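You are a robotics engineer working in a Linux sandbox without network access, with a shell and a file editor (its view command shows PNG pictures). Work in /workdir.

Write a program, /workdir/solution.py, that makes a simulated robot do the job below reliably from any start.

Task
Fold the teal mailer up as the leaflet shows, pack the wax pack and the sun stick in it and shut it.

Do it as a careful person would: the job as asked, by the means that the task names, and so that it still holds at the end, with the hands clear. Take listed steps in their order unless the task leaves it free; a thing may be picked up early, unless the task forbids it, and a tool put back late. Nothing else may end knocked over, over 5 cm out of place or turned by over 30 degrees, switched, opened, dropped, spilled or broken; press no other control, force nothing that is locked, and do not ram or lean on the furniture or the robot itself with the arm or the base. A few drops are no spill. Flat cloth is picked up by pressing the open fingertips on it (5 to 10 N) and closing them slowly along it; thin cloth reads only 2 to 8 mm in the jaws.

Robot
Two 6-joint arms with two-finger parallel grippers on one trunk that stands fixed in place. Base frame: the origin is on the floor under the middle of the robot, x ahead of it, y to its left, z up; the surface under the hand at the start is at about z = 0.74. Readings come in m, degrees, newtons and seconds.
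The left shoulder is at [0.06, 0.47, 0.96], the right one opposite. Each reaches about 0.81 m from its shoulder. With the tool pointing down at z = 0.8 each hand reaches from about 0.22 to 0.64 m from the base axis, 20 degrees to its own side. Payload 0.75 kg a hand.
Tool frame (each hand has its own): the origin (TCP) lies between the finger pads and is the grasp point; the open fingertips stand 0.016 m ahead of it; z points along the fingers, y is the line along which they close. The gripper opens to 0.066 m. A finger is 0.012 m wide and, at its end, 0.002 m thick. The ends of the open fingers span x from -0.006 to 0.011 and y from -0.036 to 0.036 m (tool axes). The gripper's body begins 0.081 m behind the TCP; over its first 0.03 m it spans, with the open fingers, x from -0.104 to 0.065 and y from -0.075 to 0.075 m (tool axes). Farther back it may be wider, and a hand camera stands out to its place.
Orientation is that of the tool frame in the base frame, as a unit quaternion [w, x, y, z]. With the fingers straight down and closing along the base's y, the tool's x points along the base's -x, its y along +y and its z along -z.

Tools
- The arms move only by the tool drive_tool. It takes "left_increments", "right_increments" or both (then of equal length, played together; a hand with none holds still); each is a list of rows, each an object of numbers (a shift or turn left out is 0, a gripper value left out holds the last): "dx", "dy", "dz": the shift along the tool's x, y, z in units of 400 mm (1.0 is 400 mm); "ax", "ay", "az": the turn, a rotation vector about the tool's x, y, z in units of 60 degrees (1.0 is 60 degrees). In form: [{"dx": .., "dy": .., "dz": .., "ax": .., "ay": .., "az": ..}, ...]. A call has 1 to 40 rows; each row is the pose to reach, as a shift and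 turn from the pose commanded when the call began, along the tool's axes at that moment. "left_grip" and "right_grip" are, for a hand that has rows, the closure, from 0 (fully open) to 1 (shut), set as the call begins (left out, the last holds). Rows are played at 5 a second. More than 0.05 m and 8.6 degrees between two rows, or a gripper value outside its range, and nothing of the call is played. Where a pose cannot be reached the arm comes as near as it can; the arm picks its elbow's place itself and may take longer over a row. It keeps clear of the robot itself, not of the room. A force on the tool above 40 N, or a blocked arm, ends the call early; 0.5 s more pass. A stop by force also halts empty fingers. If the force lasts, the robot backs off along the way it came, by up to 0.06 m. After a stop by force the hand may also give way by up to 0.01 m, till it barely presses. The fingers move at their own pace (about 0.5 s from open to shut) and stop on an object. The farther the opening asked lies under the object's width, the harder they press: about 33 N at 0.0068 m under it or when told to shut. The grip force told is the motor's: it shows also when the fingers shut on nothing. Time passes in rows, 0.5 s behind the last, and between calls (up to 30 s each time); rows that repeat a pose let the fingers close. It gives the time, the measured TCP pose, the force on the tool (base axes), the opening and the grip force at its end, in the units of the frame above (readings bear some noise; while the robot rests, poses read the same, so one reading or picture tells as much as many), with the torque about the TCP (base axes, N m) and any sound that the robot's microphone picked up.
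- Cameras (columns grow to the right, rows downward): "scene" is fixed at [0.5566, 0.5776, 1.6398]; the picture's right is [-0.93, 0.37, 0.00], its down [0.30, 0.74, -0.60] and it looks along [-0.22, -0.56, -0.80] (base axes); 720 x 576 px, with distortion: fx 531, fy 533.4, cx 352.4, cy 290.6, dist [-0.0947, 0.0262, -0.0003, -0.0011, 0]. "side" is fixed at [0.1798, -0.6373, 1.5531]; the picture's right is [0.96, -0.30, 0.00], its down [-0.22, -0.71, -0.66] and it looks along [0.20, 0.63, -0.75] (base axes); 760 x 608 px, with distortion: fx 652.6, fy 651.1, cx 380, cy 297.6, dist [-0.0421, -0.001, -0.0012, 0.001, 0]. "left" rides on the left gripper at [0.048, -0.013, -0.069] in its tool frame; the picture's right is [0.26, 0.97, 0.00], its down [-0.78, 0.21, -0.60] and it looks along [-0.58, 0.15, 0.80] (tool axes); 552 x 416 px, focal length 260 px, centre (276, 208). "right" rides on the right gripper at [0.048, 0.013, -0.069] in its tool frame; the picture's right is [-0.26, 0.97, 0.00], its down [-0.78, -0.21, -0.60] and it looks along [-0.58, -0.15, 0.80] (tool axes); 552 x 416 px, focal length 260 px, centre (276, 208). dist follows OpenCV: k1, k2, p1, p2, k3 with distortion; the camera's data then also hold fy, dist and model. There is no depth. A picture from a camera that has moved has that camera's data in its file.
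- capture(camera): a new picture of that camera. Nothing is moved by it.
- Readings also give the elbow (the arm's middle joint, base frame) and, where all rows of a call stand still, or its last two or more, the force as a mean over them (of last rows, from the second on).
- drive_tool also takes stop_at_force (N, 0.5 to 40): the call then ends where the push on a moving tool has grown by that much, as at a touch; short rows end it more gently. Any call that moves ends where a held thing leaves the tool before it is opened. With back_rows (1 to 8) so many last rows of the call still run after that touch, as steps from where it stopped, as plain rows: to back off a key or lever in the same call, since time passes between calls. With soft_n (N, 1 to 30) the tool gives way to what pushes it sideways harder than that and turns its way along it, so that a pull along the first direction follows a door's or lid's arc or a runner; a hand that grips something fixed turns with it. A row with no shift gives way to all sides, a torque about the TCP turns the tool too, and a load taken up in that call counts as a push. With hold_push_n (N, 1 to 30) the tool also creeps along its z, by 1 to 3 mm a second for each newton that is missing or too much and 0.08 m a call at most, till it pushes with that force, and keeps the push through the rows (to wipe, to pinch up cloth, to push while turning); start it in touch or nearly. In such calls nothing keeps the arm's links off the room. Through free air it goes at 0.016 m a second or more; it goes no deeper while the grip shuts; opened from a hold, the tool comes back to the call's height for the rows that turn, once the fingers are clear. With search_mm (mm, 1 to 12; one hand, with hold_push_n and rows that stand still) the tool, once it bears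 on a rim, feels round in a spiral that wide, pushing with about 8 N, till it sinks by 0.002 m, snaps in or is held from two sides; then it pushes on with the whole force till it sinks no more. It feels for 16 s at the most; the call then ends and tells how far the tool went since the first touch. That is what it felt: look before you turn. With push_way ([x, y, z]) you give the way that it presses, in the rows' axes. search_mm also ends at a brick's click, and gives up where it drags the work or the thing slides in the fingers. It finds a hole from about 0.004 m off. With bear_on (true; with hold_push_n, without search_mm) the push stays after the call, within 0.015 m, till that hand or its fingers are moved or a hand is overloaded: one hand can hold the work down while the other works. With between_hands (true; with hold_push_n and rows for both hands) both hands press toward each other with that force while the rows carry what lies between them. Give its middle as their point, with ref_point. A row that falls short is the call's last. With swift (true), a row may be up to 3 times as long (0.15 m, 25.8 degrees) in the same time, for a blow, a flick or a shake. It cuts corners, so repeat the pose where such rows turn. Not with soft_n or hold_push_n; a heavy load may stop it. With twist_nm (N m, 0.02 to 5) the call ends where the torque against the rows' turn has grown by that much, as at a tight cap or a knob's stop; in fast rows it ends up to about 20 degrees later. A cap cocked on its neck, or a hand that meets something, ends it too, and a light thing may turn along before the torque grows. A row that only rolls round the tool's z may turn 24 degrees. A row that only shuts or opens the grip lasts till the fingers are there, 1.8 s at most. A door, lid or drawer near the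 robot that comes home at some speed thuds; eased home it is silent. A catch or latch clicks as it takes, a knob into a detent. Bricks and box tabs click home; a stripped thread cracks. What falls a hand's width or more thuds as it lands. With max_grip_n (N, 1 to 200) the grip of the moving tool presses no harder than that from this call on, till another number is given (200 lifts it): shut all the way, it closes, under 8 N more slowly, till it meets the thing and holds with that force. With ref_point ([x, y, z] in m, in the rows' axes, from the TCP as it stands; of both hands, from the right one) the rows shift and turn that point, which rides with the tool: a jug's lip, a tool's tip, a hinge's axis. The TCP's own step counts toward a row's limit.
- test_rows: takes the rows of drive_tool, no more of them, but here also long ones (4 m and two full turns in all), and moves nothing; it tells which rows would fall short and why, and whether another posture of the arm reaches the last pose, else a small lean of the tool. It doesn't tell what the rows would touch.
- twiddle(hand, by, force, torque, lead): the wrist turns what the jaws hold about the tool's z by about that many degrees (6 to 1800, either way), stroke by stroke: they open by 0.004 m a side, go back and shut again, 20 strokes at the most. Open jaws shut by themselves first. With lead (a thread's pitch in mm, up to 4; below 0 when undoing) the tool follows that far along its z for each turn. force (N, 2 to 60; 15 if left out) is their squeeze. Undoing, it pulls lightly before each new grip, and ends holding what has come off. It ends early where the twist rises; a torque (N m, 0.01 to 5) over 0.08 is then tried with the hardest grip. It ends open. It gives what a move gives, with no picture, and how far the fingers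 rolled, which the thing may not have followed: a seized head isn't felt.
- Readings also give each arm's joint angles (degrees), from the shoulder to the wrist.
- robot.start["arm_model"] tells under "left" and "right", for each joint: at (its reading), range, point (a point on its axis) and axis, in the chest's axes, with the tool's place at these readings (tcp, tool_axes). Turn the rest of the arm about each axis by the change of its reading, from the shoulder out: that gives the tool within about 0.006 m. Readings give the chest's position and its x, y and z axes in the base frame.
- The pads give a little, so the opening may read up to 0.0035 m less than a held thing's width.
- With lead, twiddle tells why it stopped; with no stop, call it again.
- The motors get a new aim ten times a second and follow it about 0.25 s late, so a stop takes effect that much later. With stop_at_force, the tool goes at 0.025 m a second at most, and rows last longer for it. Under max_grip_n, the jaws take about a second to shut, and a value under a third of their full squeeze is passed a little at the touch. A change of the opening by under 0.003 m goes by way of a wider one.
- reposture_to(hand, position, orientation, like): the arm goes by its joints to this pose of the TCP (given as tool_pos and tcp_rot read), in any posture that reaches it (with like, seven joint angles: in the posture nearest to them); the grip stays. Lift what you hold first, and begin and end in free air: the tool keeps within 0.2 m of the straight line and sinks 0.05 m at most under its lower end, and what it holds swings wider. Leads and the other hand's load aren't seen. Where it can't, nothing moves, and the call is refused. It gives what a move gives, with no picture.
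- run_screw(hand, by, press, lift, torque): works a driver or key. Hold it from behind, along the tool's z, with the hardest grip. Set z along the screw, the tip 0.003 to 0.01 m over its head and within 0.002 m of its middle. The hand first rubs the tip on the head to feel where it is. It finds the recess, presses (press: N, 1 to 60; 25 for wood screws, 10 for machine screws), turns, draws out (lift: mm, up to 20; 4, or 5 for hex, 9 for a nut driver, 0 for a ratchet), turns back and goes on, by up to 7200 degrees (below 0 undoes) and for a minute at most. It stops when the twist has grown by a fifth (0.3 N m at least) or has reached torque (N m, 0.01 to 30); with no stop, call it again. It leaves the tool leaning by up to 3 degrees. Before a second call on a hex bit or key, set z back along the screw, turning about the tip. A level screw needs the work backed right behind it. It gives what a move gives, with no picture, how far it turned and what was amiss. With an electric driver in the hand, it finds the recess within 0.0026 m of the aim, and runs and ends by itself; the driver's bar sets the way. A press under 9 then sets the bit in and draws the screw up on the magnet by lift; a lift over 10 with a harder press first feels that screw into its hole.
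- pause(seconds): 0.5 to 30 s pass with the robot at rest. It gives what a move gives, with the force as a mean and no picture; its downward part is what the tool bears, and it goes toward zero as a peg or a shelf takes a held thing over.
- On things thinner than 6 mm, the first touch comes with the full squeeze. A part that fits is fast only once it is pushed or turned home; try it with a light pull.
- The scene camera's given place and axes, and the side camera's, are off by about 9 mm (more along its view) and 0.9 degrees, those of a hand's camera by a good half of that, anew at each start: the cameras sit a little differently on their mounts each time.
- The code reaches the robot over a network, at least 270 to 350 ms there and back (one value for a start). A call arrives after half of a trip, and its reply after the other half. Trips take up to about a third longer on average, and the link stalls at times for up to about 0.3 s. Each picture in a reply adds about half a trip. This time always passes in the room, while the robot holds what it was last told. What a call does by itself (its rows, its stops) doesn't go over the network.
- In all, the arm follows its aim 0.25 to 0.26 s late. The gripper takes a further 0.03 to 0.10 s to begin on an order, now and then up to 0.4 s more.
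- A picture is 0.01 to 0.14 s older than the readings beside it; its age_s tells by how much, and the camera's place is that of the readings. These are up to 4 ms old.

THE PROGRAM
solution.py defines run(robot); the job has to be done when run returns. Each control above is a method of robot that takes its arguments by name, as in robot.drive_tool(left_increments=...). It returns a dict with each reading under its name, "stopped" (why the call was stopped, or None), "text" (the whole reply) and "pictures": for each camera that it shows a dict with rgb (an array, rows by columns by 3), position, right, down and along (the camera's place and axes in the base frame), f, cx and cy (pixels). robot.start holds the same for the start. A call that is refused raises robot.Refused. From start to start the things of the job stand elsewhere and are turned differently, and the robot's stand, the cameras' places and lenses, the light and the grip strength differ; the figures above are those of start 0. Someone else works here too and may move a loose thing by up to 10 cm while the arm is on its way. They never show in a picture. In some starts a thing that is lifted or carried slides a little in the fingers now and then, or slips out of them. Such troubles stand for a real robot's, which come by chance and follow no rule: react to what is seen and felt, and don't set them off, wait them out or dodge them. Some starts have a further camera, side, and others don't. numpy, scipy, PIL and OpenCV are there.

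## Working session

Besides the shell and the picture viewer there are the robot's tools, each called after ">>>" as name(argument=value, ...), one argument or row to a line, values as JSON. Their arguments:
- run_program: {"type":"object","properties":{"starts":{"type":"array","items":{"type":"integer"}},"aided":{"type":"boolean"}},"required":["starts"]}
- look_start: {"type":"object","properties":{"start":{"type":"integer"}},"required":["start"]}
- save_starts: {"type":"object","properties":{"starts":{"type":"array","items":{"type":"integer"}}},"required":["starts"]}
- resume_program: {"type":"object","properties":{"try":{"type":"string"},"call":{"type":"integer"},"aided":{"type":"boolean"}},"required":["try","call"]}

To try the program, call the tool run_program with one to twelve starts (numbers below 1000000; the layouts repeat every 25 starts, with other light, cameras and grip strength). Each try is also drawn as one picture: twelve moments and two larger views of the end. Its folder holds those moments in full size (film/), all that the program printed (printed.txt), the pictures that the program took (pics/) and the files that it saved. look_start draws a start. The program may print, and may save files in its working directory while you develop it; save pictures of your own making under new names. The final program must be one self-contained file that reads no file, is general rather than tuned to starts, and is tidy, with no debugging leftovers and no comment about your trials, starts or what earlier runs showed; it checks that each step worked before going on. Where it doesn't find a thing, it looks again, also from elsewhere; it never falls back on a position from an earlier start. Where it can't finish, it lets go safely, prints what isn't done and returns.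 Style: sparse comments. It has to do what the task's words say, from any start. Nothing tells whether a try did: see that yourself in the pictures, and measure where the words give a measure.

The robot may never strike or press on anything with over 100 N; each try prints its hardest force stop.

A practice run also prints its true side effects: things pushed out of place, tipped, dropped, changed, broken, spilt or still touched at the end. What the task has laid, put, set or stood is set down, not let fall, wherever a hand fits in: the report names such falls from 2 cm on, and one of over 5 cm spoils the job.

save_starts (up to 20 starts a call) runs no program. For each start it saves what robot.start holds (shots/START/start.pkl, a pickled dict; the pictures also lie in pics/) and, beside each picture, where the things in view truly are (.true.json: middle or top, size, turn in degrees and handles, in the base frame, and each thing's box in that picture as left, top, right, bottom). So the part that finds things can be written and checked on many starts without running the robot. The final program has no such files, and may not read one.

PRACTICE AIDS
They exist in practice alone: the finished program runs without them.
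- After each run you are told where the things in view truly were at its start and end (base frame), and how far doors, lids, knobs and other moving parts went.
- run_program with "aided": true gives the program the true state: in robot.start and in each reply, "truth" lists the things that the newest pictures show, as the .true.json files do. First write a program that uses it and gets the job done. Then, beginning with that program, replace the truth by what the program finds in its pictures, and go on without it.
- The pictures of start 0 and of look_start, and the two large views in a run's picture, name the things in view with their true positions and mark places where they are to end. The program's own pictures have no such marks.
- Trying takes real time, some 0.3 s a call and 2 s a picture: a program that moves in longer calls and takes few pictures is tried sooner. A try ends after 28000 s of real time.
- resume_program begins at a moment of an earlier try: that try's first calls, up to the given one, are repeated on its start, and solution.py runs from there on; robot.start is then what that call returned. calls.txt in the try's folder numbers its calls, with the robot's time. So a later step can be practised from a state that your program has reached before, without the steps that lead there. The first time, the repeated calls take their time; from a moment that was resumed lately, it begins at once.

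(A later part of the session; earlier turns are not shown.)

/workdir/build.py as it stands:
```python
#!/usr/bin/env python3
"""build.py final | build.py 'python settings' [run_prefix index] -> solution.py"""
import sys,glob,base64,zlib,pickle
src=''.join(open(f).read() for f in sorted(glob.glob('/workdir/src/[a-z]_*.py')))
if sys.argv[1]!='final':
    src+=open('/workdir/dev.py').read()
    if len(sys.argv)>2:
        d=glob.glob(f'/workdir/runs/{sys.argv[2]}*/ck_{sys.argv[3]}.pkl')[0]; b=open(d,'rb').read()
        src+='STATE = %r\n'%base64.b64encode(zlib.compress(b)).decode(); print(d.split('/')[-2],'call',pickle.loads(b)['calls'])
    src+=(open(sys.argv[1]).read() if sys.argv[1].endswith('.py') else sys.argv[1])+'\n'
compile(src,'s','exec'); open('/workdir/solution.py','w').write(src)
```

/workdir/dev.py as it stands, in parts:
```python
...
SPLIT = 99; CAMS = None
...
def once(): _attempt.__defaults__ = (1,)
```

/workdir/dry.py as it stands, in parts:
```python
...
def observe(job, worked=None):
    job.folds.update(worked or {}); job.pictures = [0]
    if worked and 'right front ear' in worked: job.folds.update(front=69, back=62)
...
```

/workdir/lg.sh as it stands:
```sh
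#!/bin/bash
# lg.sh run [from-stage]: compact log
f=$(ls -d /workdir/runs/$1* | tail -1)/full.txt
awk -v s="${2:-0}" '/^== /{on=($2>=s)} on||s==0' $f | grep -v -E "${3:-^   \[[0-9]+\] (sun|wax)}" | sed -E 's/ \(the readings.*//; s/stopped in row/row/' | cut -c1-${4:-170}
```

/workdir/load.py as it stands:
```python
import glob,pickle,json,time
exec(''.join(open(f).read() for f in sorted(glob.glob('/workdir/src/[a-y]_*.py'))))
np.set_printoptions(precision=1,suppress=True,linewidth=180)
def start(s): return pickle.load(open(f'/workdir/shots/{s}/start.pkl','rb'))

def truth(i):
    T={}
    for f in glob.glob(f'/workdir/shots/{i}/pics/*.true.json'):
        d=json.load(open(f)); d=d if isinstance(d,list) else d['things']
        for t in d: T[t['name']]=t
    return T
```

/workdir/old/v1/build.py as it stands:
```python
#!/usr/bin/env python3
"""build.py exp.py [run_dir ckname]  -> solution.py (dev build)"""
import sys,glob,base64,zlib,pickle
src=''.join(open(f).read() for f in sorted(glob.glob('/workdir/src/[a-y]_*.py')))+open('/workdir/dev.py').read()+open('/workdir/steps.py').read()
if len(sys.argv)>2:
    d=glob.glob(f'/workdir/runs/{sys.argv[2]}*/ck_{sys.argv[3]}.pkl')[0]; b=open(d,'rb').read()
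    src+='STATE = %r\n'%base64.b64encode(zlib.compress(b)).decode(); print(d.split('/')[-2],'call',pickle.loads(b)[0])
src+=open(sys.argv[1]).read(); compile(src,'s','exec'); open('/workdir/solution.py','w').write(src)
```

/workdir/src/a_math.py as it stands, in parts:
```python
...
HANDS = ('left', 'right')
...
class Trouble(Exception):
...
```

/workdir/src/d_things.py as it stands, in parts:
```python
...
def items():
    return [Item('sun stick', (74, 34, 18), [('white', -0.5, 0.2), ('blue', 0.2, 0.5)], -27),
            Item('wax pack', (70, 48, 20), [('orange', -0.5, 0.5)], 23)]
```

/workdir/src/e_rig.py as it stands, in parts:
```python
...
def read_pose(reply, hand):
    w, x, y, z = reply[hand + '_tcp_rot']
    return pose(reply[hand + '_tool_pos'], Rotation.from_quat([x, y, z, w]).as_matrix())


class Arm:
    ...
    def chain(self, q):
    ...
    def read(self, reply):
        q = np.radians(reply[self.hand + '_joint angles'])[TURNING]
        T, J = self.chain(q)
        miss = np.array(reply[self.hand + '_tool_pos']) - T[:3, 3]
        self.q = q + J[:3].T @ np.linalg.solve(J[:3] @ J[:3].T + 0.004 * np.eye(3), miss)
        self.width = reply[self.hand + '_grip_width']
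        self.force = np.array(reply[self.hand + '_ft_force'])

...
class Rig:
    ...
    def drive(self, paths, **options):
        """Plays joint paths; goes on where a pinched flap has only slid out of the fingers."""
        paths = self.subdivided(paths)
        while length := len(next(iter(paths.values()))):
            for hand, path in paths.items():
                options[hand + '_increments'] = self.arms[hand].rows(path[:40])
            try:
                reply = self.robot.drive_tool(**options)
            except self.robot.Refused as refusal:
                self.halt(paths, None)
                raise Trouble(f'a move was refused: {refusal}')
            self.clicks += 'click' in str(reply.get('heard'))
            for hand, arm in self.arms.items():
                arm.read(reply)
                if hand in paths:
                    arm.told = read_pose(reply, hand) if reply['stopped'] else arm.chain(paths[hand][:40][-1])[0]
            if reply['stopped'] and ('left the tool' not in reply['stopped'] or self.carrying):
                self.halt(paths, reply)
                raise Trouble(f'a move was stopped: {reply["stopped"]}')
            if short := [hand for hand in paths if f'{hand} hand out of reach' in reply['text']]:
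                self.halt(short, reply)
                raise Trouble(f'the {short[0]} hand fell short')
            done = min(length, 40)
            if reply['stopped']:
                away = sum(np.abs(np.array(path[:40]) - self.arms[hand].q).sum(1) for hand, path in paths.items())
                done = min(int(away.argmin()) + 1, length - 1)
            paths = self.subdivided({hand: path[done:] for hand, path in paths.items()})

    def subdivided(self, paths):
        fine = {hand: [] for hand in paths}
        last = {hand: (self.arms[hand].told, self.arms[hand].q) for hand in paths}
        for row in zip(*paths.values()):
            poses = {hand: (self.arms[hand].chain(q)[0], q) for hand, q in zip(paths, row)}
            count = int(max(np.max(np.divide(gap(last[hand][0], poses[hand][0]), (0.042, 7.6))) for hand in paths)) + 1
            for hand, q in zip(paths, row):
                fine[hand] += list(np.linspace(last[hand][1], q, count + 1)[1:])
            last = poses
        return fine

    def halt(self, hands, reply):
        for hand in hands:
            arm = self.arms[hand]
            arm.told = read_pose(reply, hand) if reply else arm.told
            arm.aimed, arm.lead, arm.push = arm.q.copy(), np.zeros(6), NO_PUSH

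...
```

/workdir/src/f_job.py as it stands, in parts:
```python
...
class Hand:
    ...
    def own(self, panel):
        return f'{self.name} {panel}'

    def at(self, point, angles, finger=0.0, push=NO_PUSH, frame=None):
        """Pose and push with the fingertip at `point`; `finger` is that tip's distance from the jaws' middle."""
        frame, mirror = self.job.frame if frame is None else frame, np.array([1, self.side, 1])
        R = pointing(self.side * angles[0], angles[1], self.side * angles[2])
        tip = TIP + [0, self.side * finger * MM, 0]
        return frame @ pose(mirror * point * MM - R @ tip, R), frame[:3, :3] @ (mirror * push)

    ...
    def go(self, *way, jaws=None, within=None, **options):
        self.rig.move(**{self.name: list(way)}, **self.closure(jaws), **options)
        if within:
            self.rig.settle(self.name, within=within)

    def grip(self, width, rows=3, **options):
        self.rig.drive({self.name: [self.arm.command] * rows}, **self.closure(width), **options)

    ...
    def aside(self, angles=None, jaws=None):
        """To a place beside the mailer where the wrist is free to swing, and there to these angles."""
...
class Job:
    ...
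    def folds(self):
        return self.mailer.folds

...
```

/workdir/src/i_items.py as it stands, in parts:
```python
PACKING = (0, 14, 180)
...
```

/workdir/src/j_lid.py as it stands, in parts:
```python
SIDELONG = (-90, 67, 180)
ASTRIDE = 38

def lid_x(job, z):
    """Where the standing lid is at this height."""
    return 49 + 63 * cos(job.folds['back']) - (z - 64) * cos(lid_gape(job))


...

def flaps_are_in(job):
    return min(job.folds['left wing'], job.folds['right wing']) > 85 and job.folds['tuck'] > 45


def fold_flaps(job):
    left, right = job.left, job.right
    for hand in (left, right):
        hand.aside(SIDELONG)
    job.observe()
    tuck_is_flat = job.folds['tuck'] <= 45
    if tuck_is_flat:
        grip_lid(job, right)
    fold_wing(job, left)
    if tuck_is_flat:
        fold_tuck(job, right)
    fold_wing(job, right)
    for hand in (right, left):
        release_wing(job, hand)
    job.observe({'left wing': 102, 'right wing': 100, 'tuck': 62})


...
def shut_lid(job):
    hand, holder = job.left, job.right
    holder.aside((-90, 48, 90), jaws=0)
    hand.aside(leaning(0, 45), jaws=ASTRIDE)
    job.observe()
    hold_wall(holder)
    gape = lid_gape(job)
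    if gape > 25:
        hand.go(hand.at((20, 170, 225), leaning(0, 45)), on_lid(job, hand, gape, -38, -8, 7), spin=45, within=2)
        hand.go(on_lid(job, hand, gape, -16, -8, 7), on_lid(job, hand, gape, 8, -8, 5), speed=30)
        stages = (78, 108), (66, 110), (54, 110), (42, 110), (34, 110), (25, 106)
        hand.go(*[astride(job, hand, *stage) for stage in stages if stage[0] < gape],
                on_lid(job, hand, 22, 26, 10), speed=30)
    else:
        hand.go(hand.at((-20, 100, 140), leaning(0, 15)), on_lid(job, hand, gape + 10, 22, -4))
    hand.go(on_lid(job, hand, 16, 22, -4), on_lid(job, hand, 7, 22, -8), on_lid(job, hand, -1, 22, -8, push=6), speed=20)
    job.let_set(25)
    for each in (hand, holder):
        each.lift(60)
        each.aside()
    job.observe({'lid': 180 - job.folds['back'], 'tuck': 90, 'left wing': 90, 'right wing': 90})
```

```bash
cd /workdir && ./lg.sh 056 9 XXX 175 | sed -E 's/ +/ /g'; ./mm.py 056 24 6 330 side 1
```

```text
== 9 packing the sun stick (call 596, 0 s)
[600] pack:1519 F=94 B=89 lo=90 lt=82 li=97 lfe=90 lbe=90 lw=14 ro=90 rt=82 ri=98 rfe=89 rbe=90 | 405 10 -3 || err 0.5 0.6 0.2 
 [600] sun stick 0.92 440 -440 128 || err 1.3 1.5 -1.5 z=0.749 tilt=0 box: 59 -448 133
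 [606] sun stick 0.85 441 -439 129 || err 1.7 0.5 -0.8 z=0.749 tilt=0 box: 59 -448 133
 [608] sun stick 0.79 440 -438 130 || err 2.4 0.6 0.0 z=0.749 tilt=0 box: 59 -448 133
 [621] sun stick 0.71 409 -17 178 || err 0.5 -1.0 -0.2 z=0.752 tilt=0 box: 5 -28 -179
== 10 packing the wax pack (call 623, 1326 s)
[627] pack:1519 | 405 10 -3 || err 1.1 0.8 0.2 
 [627] wax pack 0.50 436 433 -129 || err 1.3 -1.5 1.0 z=0.75 tilt=0 box: 8 423 53
 [632] wax pack 0.76 436 434 -130 || err 2.1 -0.9 0.0 z=0.75 tilt=0 box: 8 423 53
 [634] wax pack 0.69 435 434 -130 || err 1.4 -0.1 -0.5 z=0.75 tilt=0 box: 8 423 53
 [648] wax pack 0.71 410 36 -3 || err -0.1 2.0 0.0 z=0.753 tilt=0 box: 3 23 -0
== 11 folding the wings and the tuck (call 650, 1374 s)
[658] fold_flaps:1611 | 405 10 -3 || err 0.6 0.6 0.1 
 [659] grip_lid:1559 r tip [ 50. 168.8 187.8] miss [-2. -1.2 -2.2] f [ 0. 1. -5.] w 59.9 | 405 10 -3/0
 [666] grip_lid:1560 r tip [ 51.5 9.6 149.5] miss [-0.5 -0.4 -1.5] f [ 8. -5. -4.] w 59.9 F=90 | 405 10 -3/0
 [670] grip_lid:1562 r tip [ 51.3 10.3 151.7] miss [-0.7 0.3 0.7] f [-4. 5. 21.] w 2.4 | 405 10 -3/0
 [673] fold_wing:1573 l tip [ 98.1 168. 148.4] miss [-3.1 -2. -1.6] f [-9. 2. 3.] w 56.0 | 405 10 -3/0
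 [680] fold_wing:1574 l tip [ 96.3 112.2 102.3] miss [-0.9 0.2 -3.7] f [ 7. -2. -6.] w 56.0 | 405 10 -3/0
 [683] fold_wing:1575 l tip [ 50.1 100.8 103. ] miss [ 0.5 0.4 -3. ] f [10. -1. -5.] w 55.8 lw=52 | 405 10 -3/0
 [686] fold_wing:1575 l tip [ 44.1 52.7 105.3] miss [ 0.9 0.8 -0.7] f [-7. 5. 3.] w 56.3 lw=123 | 405 10 -3/0
 [689] fold_wing:1575 l tip [ 62.5 33.7 104.1] miss [-1.6 -0.5 -1.9] f [-9. 4. 3.] w 56.3 lw=158 | 405 10 -3/1
 [692] fold_wing:1576 l tip [ 50.2 31.8 103.5] miss [ 0.6 -0.2 -2.5] f [12. -7. -1.] w 7.4 lw=172 | 407 10 -3/0
 [695] fold_wing:1577 l tip [ 50. 32. 103.5] miss [ 0.3 -0. -2.5] f [ 2. -2. 16.] w 7.4 | 407 10 -3/0
 [698] fold_tuck:1593 r tip [ 51.5 9.8 151.1] miss [-0.5 -0.2 0.1] f [-2. 2. 0.] w 2.4 | 407 10 -3/0
 [703] fold_tuck:1594 r tip [ 52. 48.4 189.9] miss [-0.1 -0.6 -1. ] f [ 0. 0. -5.] w 26.1 | 407 10 -3/0
 [707] fold_tuck:1596 r tip [ 24.2 48.1 175.2] miss [ 0.2 -0.9 0.5] f [1. 0. 5.] w 2.0 Tk=59 | 407 9 -2/0
 [710] fold_tuck:1596 r tip [ 24. 48.5 144.3] miss [ 0.5 -0.5 1. ] f [-4. 3. 7.] w 2.0 Tk=117 | 408 9 -2/0
 [714] fold_tuck:1598 r tip [ 22.2 48.4 169.4] miss [ 0.6 -0.6 -0.2] f [-0. -1. 0.] w 2.0 Tk=70 | 408 9 -2/0
 [718] fold_tuck:1600 r tip [ -0.2 140. 176.6] miss [ 0.8 0. -1.2] f [ 5. -4. -5.] w 29.9 | 408 9 -2/0
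 [721] fold_wing:1573 r tip [101.7 170.8 147.5] miss [ 0.5 0.8 -2.5] f [-9. 1. 2.] w 55.9 | 407 9 -2/0
 [726] fold_wing:1574 r tip [ 99. 111.6 105.4] miss [ 1.8 -0.4 -0.6] f [ 7. -5. -5.] w 55.9 | 407 9 -2/0
 [729] fold_wing:1575 r tip [ 52.1 102.6 102.5] miss [ 2.4 2.2 -3.5] f [ 9. -3. -5.] w 55.8 rw=50 | 407 9 -2/0
 [732] fold_wing:1575 r tip [ 44.8 53.9 102.8] miss [ 1.7 2. -3.2] f [-7. 7. 3.] w 55.9 rw=122 | 407 9 -2/0
 [735] fold_wing:1575 r tip [ 63.3 34.8 101.9] miss [-0.8 0.6 -4.1] f [-9. 5. 3.] w 56.2 rw=158 | 407 9 -2/0
 [738] fold_wing:1576 r tip [ 52.8 34.5 101.6] miss [ 3.1 2.5 -4.4] f [11. -7. -0.] w 7.6 rw=172 | 409 7 0/0
 [741] fold_wing:1577 r tip [ 52.4 35.2 101.8] miss [ 2.7 3.2 -4.2] f [ 2. 1. 16.] w 7.5 | 409 7 0/0
 [744] release_wing:1581 r tip [ 52.2 34.9 101.6] miss [ 2.5 2.9 -4.4] f [-2. 5. -4.] w 7.5 | 409 7 0/0
 [747] release_wing:1582 r tip [ 48.8 49.5 100.5] miss [ 1.8 0.6 -5.5] f [ 7. -5. -5.] w 59.8 rw=127 | 409 7 0/0
 [750] release_wing:1583 r tip [ 47. 171.9 147.5] miss [ 0.8 1.9 -2.5] f [ 7. -3. -6.] w 59.8 rw=102 | 409 7 0/0
 [754] release_wing:1581 l tip [ 47.9 31.1 104.2] miss [-1.8 -0.9 -1.8] f [-3. 1. -4.] w 7.2 | 409 5 0/1
 [757] release_wing:1582 l tip [ 44.8 48.3 102.6] miss [-2.2 -0.6 -3.4] f [ 8. -5. -6.] w 59.9 lw=121 | 410 4 -1/0
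 [760] release_wing:1583 l tip [ 44. 169.5 147.8] miss [-2.1 -0.5 -2.2] f [ 7. -2. -4.] w 59.9 lw=104 | 410 4 -1/0
[767] fold_flaps:1621 | 410 4 -1 || err 0.8 1.0 0.1 
== 12 shutting the lid (call 767, 1522 s)
 ck shut_lid 767
[775] shut_lid:1649 | 410 4 -1 || err 0.6 0.9 0.0 
 [783] shut_lid:1653 l tip [ 37.9 20.7 197.1] miss [-0.3 -0.5 -1.3] f [ 8. -6. 1.] w 38.0 | 410 4 -1/0
 [786] shut_lid:1654 l tip [ 30.1 18.6 152.1] miss [-5.9 -2.6 -0.3] f [-0. -0. 5.] w 38.2 Tk=103 | 410 4 -1/0
 [789] shut_lid:1656 l tip [ -9.4 18. 120.7] miss [-2. -1.3 2.6] f [ 8. -6. 2.] w 38.6 Lid=33 | 410 4 -1/0
 [792] shut_lid:1656 l tip [-30.9 16. 85.3] miss [-4.1 -1.7 -0.5] f [-0. 1. 7.] w 39.0 Tk=95 Lid=64 | 410 4 -1/0
 [795] STOP shut_lid:1656 row 5 (left hand): the held thing left the tool; the commanded pose is now the measured one
 [796] shut_lid:1656 l tip [-33.3 16.5 89.2] miss [-1. -2.7 0.3] f [-1. -1. 4.] w 38.1 Tk=76 | 410 4 -1/0
 [799] shut_lid:1660 l tip [-39.9 20. 71.2] miss [ 2.4 -0.7 3.5] f [ 2. -2. 14.] w 37.5 Lid=86 Tk=48 | 410 5 -1/0
 [803] shut_lid:1663 l tip [-42.6 22.1 123.1] miss [-0.2 1.4 -4.6] f [ 0. -0. -5.] w 38.0 Tk=54 Lid=53 | 409 5 0/0
 [807] shut_lid:1663 r tip [ -8.8 77.1 148.3] miss [ 6.2 -3.9 21.3] f [-1. 0. -5.] w 0.0 | 409 5 0/0
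[814] shut_lid:1665 | 409 5 0 || err 1.1 0.9 -0.2 lw-10 rw-12
[814] Not done: shutting the lid
calls 814 clock 1628.7 F=90 B=89 Lid=53 Tk=54 lo=90 lt=82 li=97 lfe=90 lbe=90 lw=104 ro=90 rt=82 ri=98 rfe=89 rbe=90 rw=102
```

View /workdir/tmp/m.png

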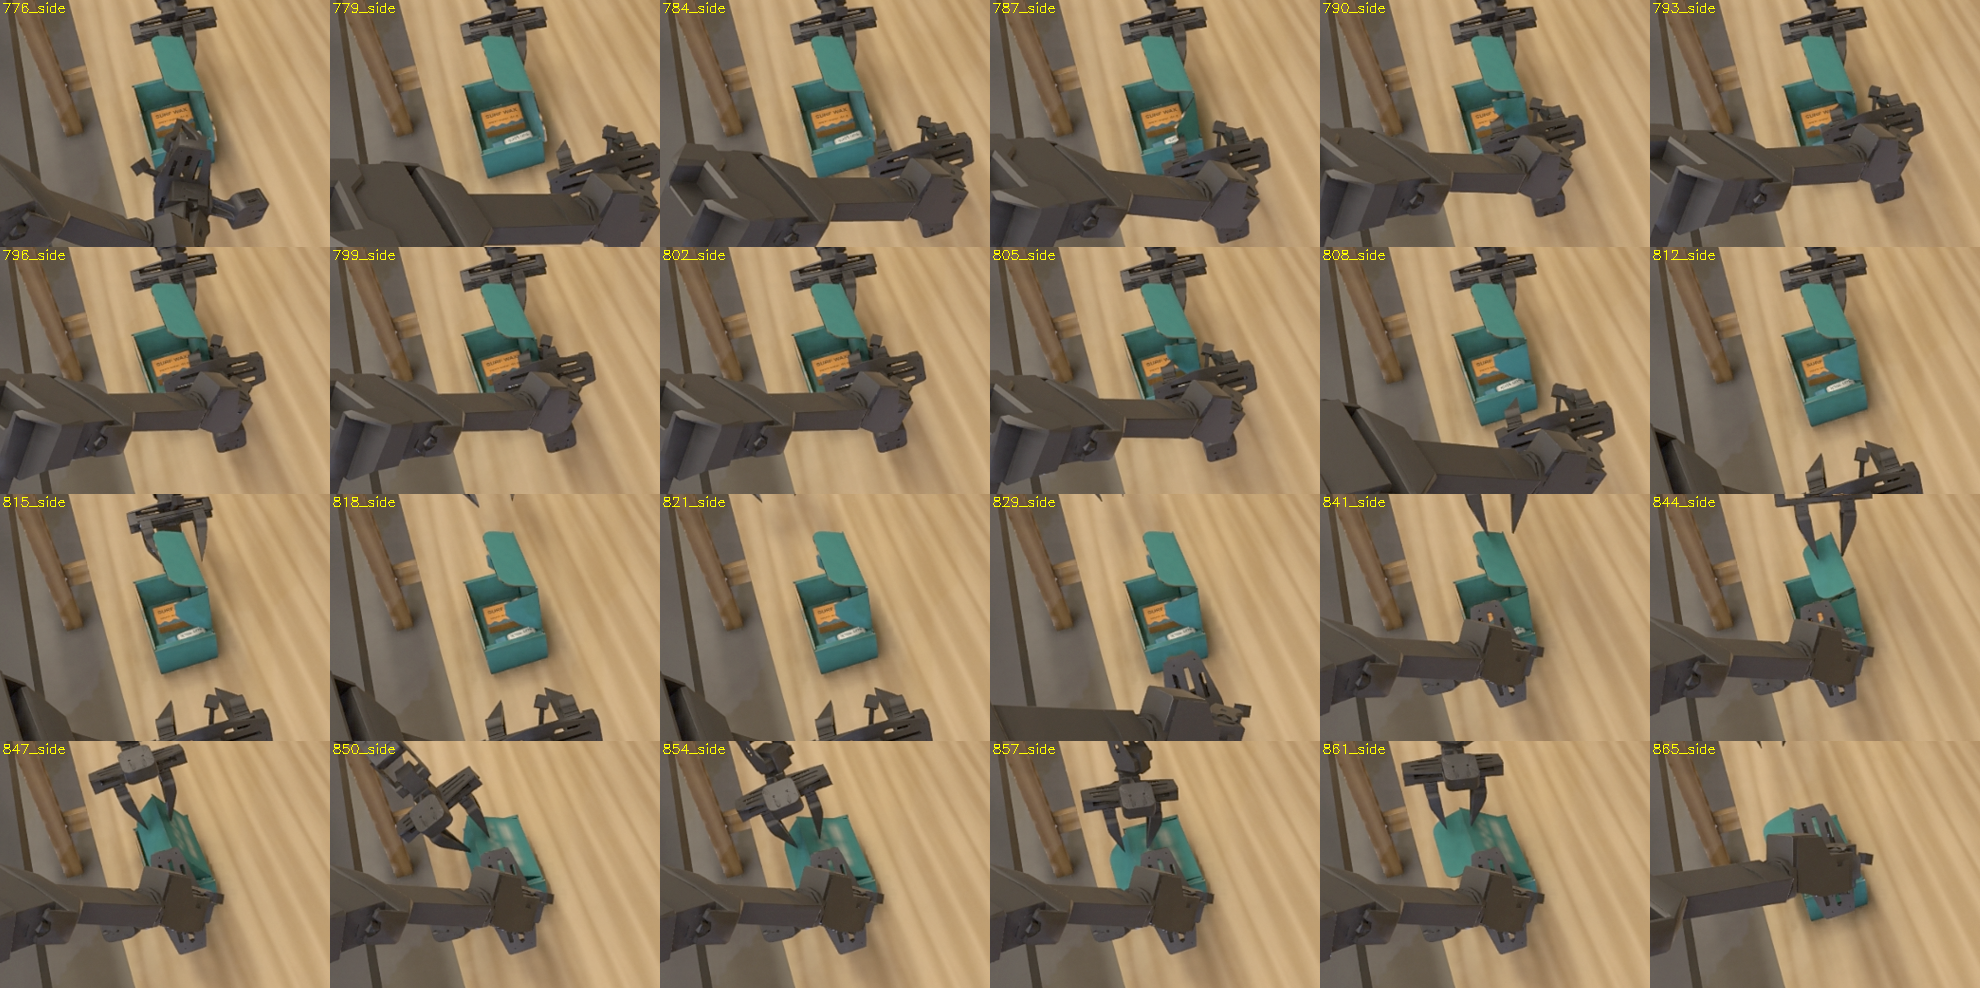

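```bash
cd /workdir && head -3 runs/056_start3/calls.txt; tail -2 runs/056_start3/calls.txt; python3 - <<'E'
p='/workdir/src/j_lid.py'; s=open(p).read()
s=s.replace("stages = (78, 108), (66, 110), (54, 110), (42, 110), (34, 110), (25, 106)","stages = (78, 110), (66, 118), (54, 124), (42, 124), (34, 122), (27, 114)")
s=s.replace("ASTRIDE = 38","ASTRIDE = 34")
open(p,'w').write(s)
E
cat > x1.py <<'E'
WATCH=["shut_lid"]; CAMS=["scene","side"]; once(); SPLIT=1
_restore = restore
def restore(robot):
    job, i = _restore(robot); return job, 12
E
./build.py x1.py 056_start3 shut_lid
```

```text
1 2.8 s drive_tool
2 3.2 s capture
3 3.8 s capture
813 1630.2 s capture
814 1630.8 s capture
056_start3 call 767
```

>>> resume_program(
  try="056_start3",
  call=767,
  aided=true,
)

```text
start 3: the program ran to its end; ended at 1641 s after 74 calls; force stops 0; side effects: none; picture: runs/057_start3/film.png
truly, at the start (base frame, m): teal mailer middle [0.505, -0.101, 0.741], turned 95.0 degrees; wax pack middle [0.518, 0.278, 0.75], turned 167.0 degrees; teal mailer inside top [0.501, -0.102, 0.743], turned 95.0 degrees; sun stick middle [0.471, -0.398, 0.749], turned 143.0 degrees; teal mailer left back ear middle [0.436, -0.209, 0.741], turned to 0.0 degrees (shut 90.0, open 0.0); teal mailer left lid wing middle [0.356, -0.21, 0.741], turned to 0.0 degrees (shut 90.0, open 0.0); teal mailer left wall top middle [0.519, -0.25, 0.741], turned to -0.0 degrees (shut 90.0, open 0.0); teal mailer left inner wall middle [0.522, -0.284, 0.741], turned to -0.0 degrees (shut 90.0, open 0.0); teal mailer left outer wall middle [0.516, -0.216, 0.741], turned to -0.0 degrees (shut 90.0, open 0.0); teal mailer back wall middle [0.425, -0.109, 0.741], turned to -0.0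 degrees (shut 90.0, open 0.0); teal mailer lid middle [0.346, -0.116, 0.741], turned to -0.0 degrees (shut 90.0, open 0.0); teal mailer left front ear middle [0.593, -0.195, 0.741], turned to -0.0 degrees (shut 90.0, open 0.0); teal mailer tuck flap middle [0.272, -0.123, 0.741], turned to -0.0 degrees (shut 90.0, open 0.0); teal mailer right lid wing middle [0.338, -0.021, 0.741], turned to 0.0 degrees (shut 90.0, open 0.0); teal mailer front wall middle [0.585, -0.094, 0.741], turned to 0.0 degrees (shut 90.0, open 0.0); teal mailer right back ear middle [0.417, -0.008, 0.741], turned to 0.0 degrees (shut 90.0, open 0.0)
truly, at the end (base frame, m): teal mailer middle [0.409, 0.005, 0.741], turned -91.0 degrees; teal mailer left wall top middle [0.409, 0.085, 0.805], turned to 82.0 degrees (shut 90.0, open 0.0); teal mailer right wall top middle [0.408, -0.075, 0.805], turned to 81.9 degrees (shut 90.0, open 0.0); teal mailer left outer wall middle [0.409, 0.089, 0.773], turned to 89.6 degrees (shut 90.0, open 0.0); teal mailer left front ear middle [0.379, 0.085, 0.773], turned to 89.7 degrees (shut 90.0, open 0.0); teal mailer left inner wall middle [0.409, 0.081, 0.775], turned to 97.3 degrees (shut 90.0, open 0.0); teal mailer left lid wing middle [0.411, 0.072, 0.78], turned to 103.2 degrees (shut 90.0, open 0.0); teal mailer right outer wall middle [0.408, -0.078, 0.773], turned to 89.6 degrees (shut 90.0, open 0.0); teal mailer right front ear middle [0.378, -0.075, 0.773], turned to 89.4 degrees (shut 90.0, open 0.0); teal mailer right inner wall middle [0.408, -0.071, 0.775], turned to 97.4 degrees (shut 90.0, open 0.0); teal mailer right lid wing middle [0.41, -0.063, 0.78], turned to 101.0 degrees (shut 90.0, open 0.0); teal mailer lid middle [0.409,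 0.005, 0.802], turned to 91.6 degrees (shut 90.0, open 0.0); teal mailer tuck flap middle [0.362, 0.005, 0.772], turned to 87.9 degrees (shut 90.0, open 0.0); teal mailer front wall middle [0.357, 0.006, 0.773], turned to 85.8 degrees (shut 90.0, open 0.0); teal mailer back wall middle [0.457, 0.005, 0.773], turned to 91.2 degrees (shut 90.0, open 0.0)
truly, parts that move: teal mailer left back ear turns from 90 (shut) to 0 (open) degrees: 0 at the start, 0 to 89.9 on the way, 89.8 at the end; teal mailer left lid wing turns from 90 (shut) to 0 (open) degrees: 0 at the start, 0 to 172 on the way, 103.2 at the end; teal mailer left wall top turns from 90 (shut) to 0 (open) degrees: -0 at the start, -0 to 82.1 on the way, 82 at the end; teal mailer left inner wall turns from 90 (shut) to 0 (open) degrees: -0 at the start, -0 to 97.3 on the way, 97.3 at the end; teal mailer left outer wall turns from 90 (shut) to 0 (open) degrees: -0 at the start, -0 to 89.6 on the way, 89.6 at the end; teal mailer back wall turns from 90 (shut) to 0 (open) degrees: -0 at the start, -0 to 91.2 on the way, 91.2 at the end; teal mailer lid turns from 90 (shut) to 0 (open) degrees: -0 at the start, -0.6 to 91.6 on the way, 91.6 at the end; teal mailer left front ear turns from 90 (shut) to 0 (open) degrees: -0 at the start, -0 to 89.9 on the way, 89.7 at the end
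[841] The mailer is folded, packed and shut.
calls 841 clock 1638.4 F=86 B=89 Lid=92 Tk=88 lo=90 lt=82 li=97 lfe=90 lbe=90 lw=104 ro=90 rt=82 ri=98 rfe=89 rbe=90 rw=102
```

```bash
cd /workdir; ./lg.sh 057 9 XXX 175 | sed -E 's/ +/ /g'
```

```text
== 12 shutting the lid (call 767, 0 s)
[775] shut_lid:1649 F=90 B=89 Tk=68 lo=90 lt=82 li=97 lfe=90 lbe=90 lw=104 ro=90 rt=82 ri=98 rfe=89 rbe=90 rw=102 | 410 4 -1 || err 0.5 0.8 0.1 
 [779] shut_lid:1653 l tip [ 17.3 170.7 223. ] miss [-2.7 0.7 -2. ] f [-7. 3. 1.] w 34.1 | 410 4 -1/0
 [783] shut_lid:1653 l tip [ 41.9 21.3 197.9] miss [ 1.8 0.3 -0.3] f [-7. 5. -1.] w 34.1 | 410 4 -1/0
 [786] shut_lid:1654 l tip [ 39.3 22. 172.4] miss [-0.8 0.9 -3.8] f [ 1. -1. 3.] w 34.1 | 410 4 -1/0
 [789] shut_lid:1654 l tip [ 36.2 21.4 152.4] miss [-1.9 0.4 0.2] f [0. 1. 6.] w 34.1 Tk=104 | 410 4 -1/0
 [792] shut_lid:1656 l tip [ 17.2 19.6 142. ] miss [-1.2 -0.9 1.2] f [ 9. -6. 2.] w 34.8 Tk=109 Lid=10 | 410 4 -1/0
 [795] shut_lid:1656 l tip [ 5.2 19.2 131.6] miss [-1. -0.6 4. ] f [ 9. -7. 3.] w 34.7 Lid=21 | 410 4 -1/0
 [798] shut_lid:1656 l tip [ -4.8 17.4 119.8] miss [-2.2 -2. 5.4] f [ 7. -5. 4.] w 34.9 Tk=115 Lid=32 | 410 4 -1/0
 [801] shut_lid:1656 l tip [-14.4 16.3 106.6] miss [-3. -2.4 3.6] f [ 3. -4. 2.] w 35.2 Lid=45 | 410 4 -1/0
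 [804] shut_lid:1656 l tip [-20.7 16.3 96.7] miss [-3.7 -2.1 1.5] f [ 5. -6. 2.] w 34.8 Lid=54 | 410 4 -1/0
 [807] shut_lid:1656 l tip [-26.1 16.7 89.3] miss [-2.2 -1.4 0.2] f [ 5. -7. -1.] w 34.9 Tk=107 Lid=61 | 410 4 -1/0
 [810] STOP shut_lid:1656 row 3 (left hand): the held thing left the tool; the commanded pose is now the measured one
 [811] shut_lid:1656 l tip [-30. 19.8 92.9] miss [0.3 0.6 3.6] f [-6. 8. 2.] w 34.2 | 410 4 -1/0
 [814] shut_lid:1660 l tip [-33.1 20.2 93.2] miss [ 3.9 -0.1 5.7] f [-5. 6. 3.] w 34.0 Tk=103 Lid=66 F=86 | 409 4 0/0
 [817] shut_lid:1660 l tip [-37.7 20.5 82.1] miss [ 1.8 -0.1 4.6] f [-7. 8. 3.] w 34.2 Lid=77 Tk=99 | 409 4 0/0
 [820] shut_lid:1660 l tip [-39.5 23.3 65. ] miss [ 0.9 2.8 -2.4] f [1. 0. 5.] w 34.2 Lid=92 Tk=88 | 408 5 -1/0
 [824] shut_lid:1663 l tip [-39.2 22.7 69.4] miss [ 1.1 2.1 -0.1] f [ 1. -0. -5.] w 34.1 | 409 5 -1/0
 [827] shut_lid:1663 l tip [-41.1 21.7 127.1] miss [-0.8 1.1 -0.3] f [-0. -0. -6.] w 34.1 | 409 5 -1/0
 [831] shut_lid:1663 r tip [-6.8 72.7 91.8] miss [ 8.2 -8.3 22.8] f [-2. 0. -5.] w 0.1 | 409 5 -1/0
 [834] shut_lid:1663 r tip [ -7. 76.3 149.7] miss [ 8. -4.7 22.7] f [-2. 1. -5.] w 0.1 | 409 5 -1/0
[841] shut_lid:1665 | 409 5 -1 || err 0.1 1.4 0.6 lw-13 rw-11
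[841] The mailer is folded, packed and shut.
calls 841 clock 1638.4 F=86 B=89 Lid=92 Tk=88 lo=90 lt=82 li=97 lfe=90 lbe=90 lw=104 ro=90 rt=82 ri=98 rfe=89 rbe=90 rw=102
```

```bash
cd /workdir && ./mm.py 057 4 4 480 '' 0
```

```text
(no output)
```

View /workdir/tmp/m.png

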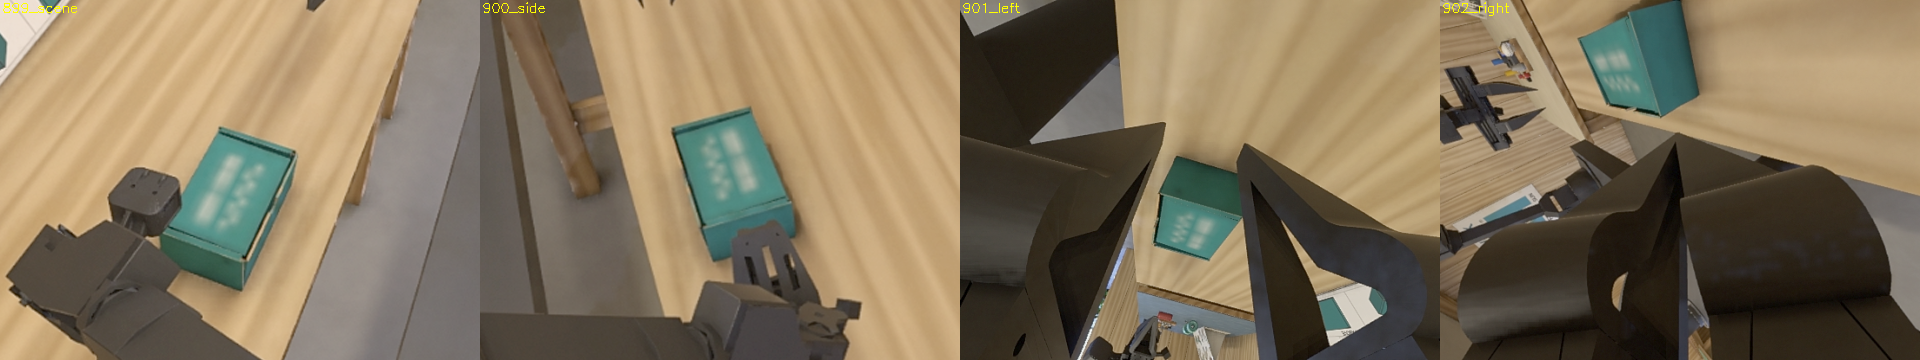

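```bash
cd /workdir && python3 - <<'E'
p='src/e_rig.py'; s=open(p).read()
old=s[s.index('            for hand, arm in self.arms.items():\n                arm.read(reply)'):s.index('    def subdivided')]
new='''            for hand, arm in self.arms.items():
                arm.read(reply)
                if reply['stopped']:
                    arm.told = read_pose(reply, hand)
                elif hand in paths:
                    arm.told = arm.chain(paths[hand][:40][-1])[0]
            if reply['stopped'] and ('left the tool' not in reply['stopped'] or self.carrying):
                self.halt(HANDS, reply)
                raise Trouble(f'a move was stopped: {reply["stopped"]}')
            if short := [hand for hand in paths if f'{hand} hand out of reach' in reply['text']]:
                self.halt(short, reply)
                raise Trouble(f'the {short[0]} hand fell short')
            done = min(length, 40)
            if reply['stopped']:
                away = sum(np.abs(np.array(path[:40]) - self.arms[hand].q).sum(1) for hand, path in paths.items())
                done = min(int(away.argmin()) + 1, length - 1)
                paths = {hand: paths.get(hand, [arm.command] * length) for hand, arm in self.arms.items()}
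            paths = self.subdivided({hand: path[done:] for hand, path in paths.items()})

'''
s=s.replace(old,new); open(p,'w').write(s)
p='src/j_lid.py'; s=open(p).read()
s=s.replace('''def flaps_are_in(job):''','''def square_wing(job, hand):
    """Eases an overfolded wing back to a right angle between the nearly shut jaws."""
    angles, x = (0, 58, 180), lid_x(job, 116)
    hand.aside(PACKING, jaws=33)
    hand.go(hand.at((x - 85, 170, 150), angles), hand.at((x - 85, 65, 140), angles), hand.at((x - 62, 65, 116), angles), spin=45)
    hand.go(hand.at((x - 36, 65, 114), angles), speed=50)
    hand.go(hand.at((x - 36, 71, 114), angles), within=1.2)
    hand.grip(5, rows=2)
    hand.grip(20, rows=1)
    hand.go(hand.at((x - 70, 71, 122), angles), hand.at((x - 85, 170, 150), angles))
    hand.aside(PACKING)


def flaps_are_in(job):''')
s=s.replace('''    job.observe({'left wing': 102, 'right wing': 100, 'tuck': 62})
''','''    job.observe({'left wing': 103, 'right wing': 101, 'tuck': 66})
    for hand in (left, right):
        if job.folds[hand.own('wing')] > 96:
            square_wing(job, hand)
    job.observe({'left wing': 93, 'right wing': 93})
''')
s=s.replace("return min(job.folds['left wing'], job.folds['right wing']) > 85","return min(job.folds['left wing'], job.folds['right wing']) > 82")
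open(p,'w').write(s)
E
./dry.py 2>&1 | tail -12 | cut -c1-200;  ./dry.py 3 -c | grep square_wing
```

```text
0 xb=0.347 318 2509; 1 xb=0.345 325 2561; 2 xb=0.355 318 2488; 3 xb=0.360 332 2634; 4 xb=0.360 325 2580; 5 xb=0.345 318 2523; 6 xb=0.360 318 2499; 7 xb=0.347 318 2501; 8 xb=0.360 325 2558; 9 xb=0.360 
press_down:1080<lift_wall:1176 hands 21 rail/stalk x25 worst 0
press_down:1081<lift_wall:1176 hands 21 rail/stalk x25 worst 0
fold_ear:1252 hands 17 rail/rail x25 worst 0
latch_side:1377 hands 12 finger/rail x25 worst 0
pick:1475 platform 8 rail [7]
pick:1476 platform 7 rail [7]
square_wing:1613 finger-left wing 1  [3]
square_wing:1614 finger-left wing 2  [3]
square_wing:1613 finger-right wing 2  [3]
square_wing:1614 finger-right wing 3  [3]
```

```bash
cd /workdir && ./build.py 'ck_before("roll_side","shut_lid","lift_side"); _attempt.__defaults__=(3,)'
```

```text
(no output)
```

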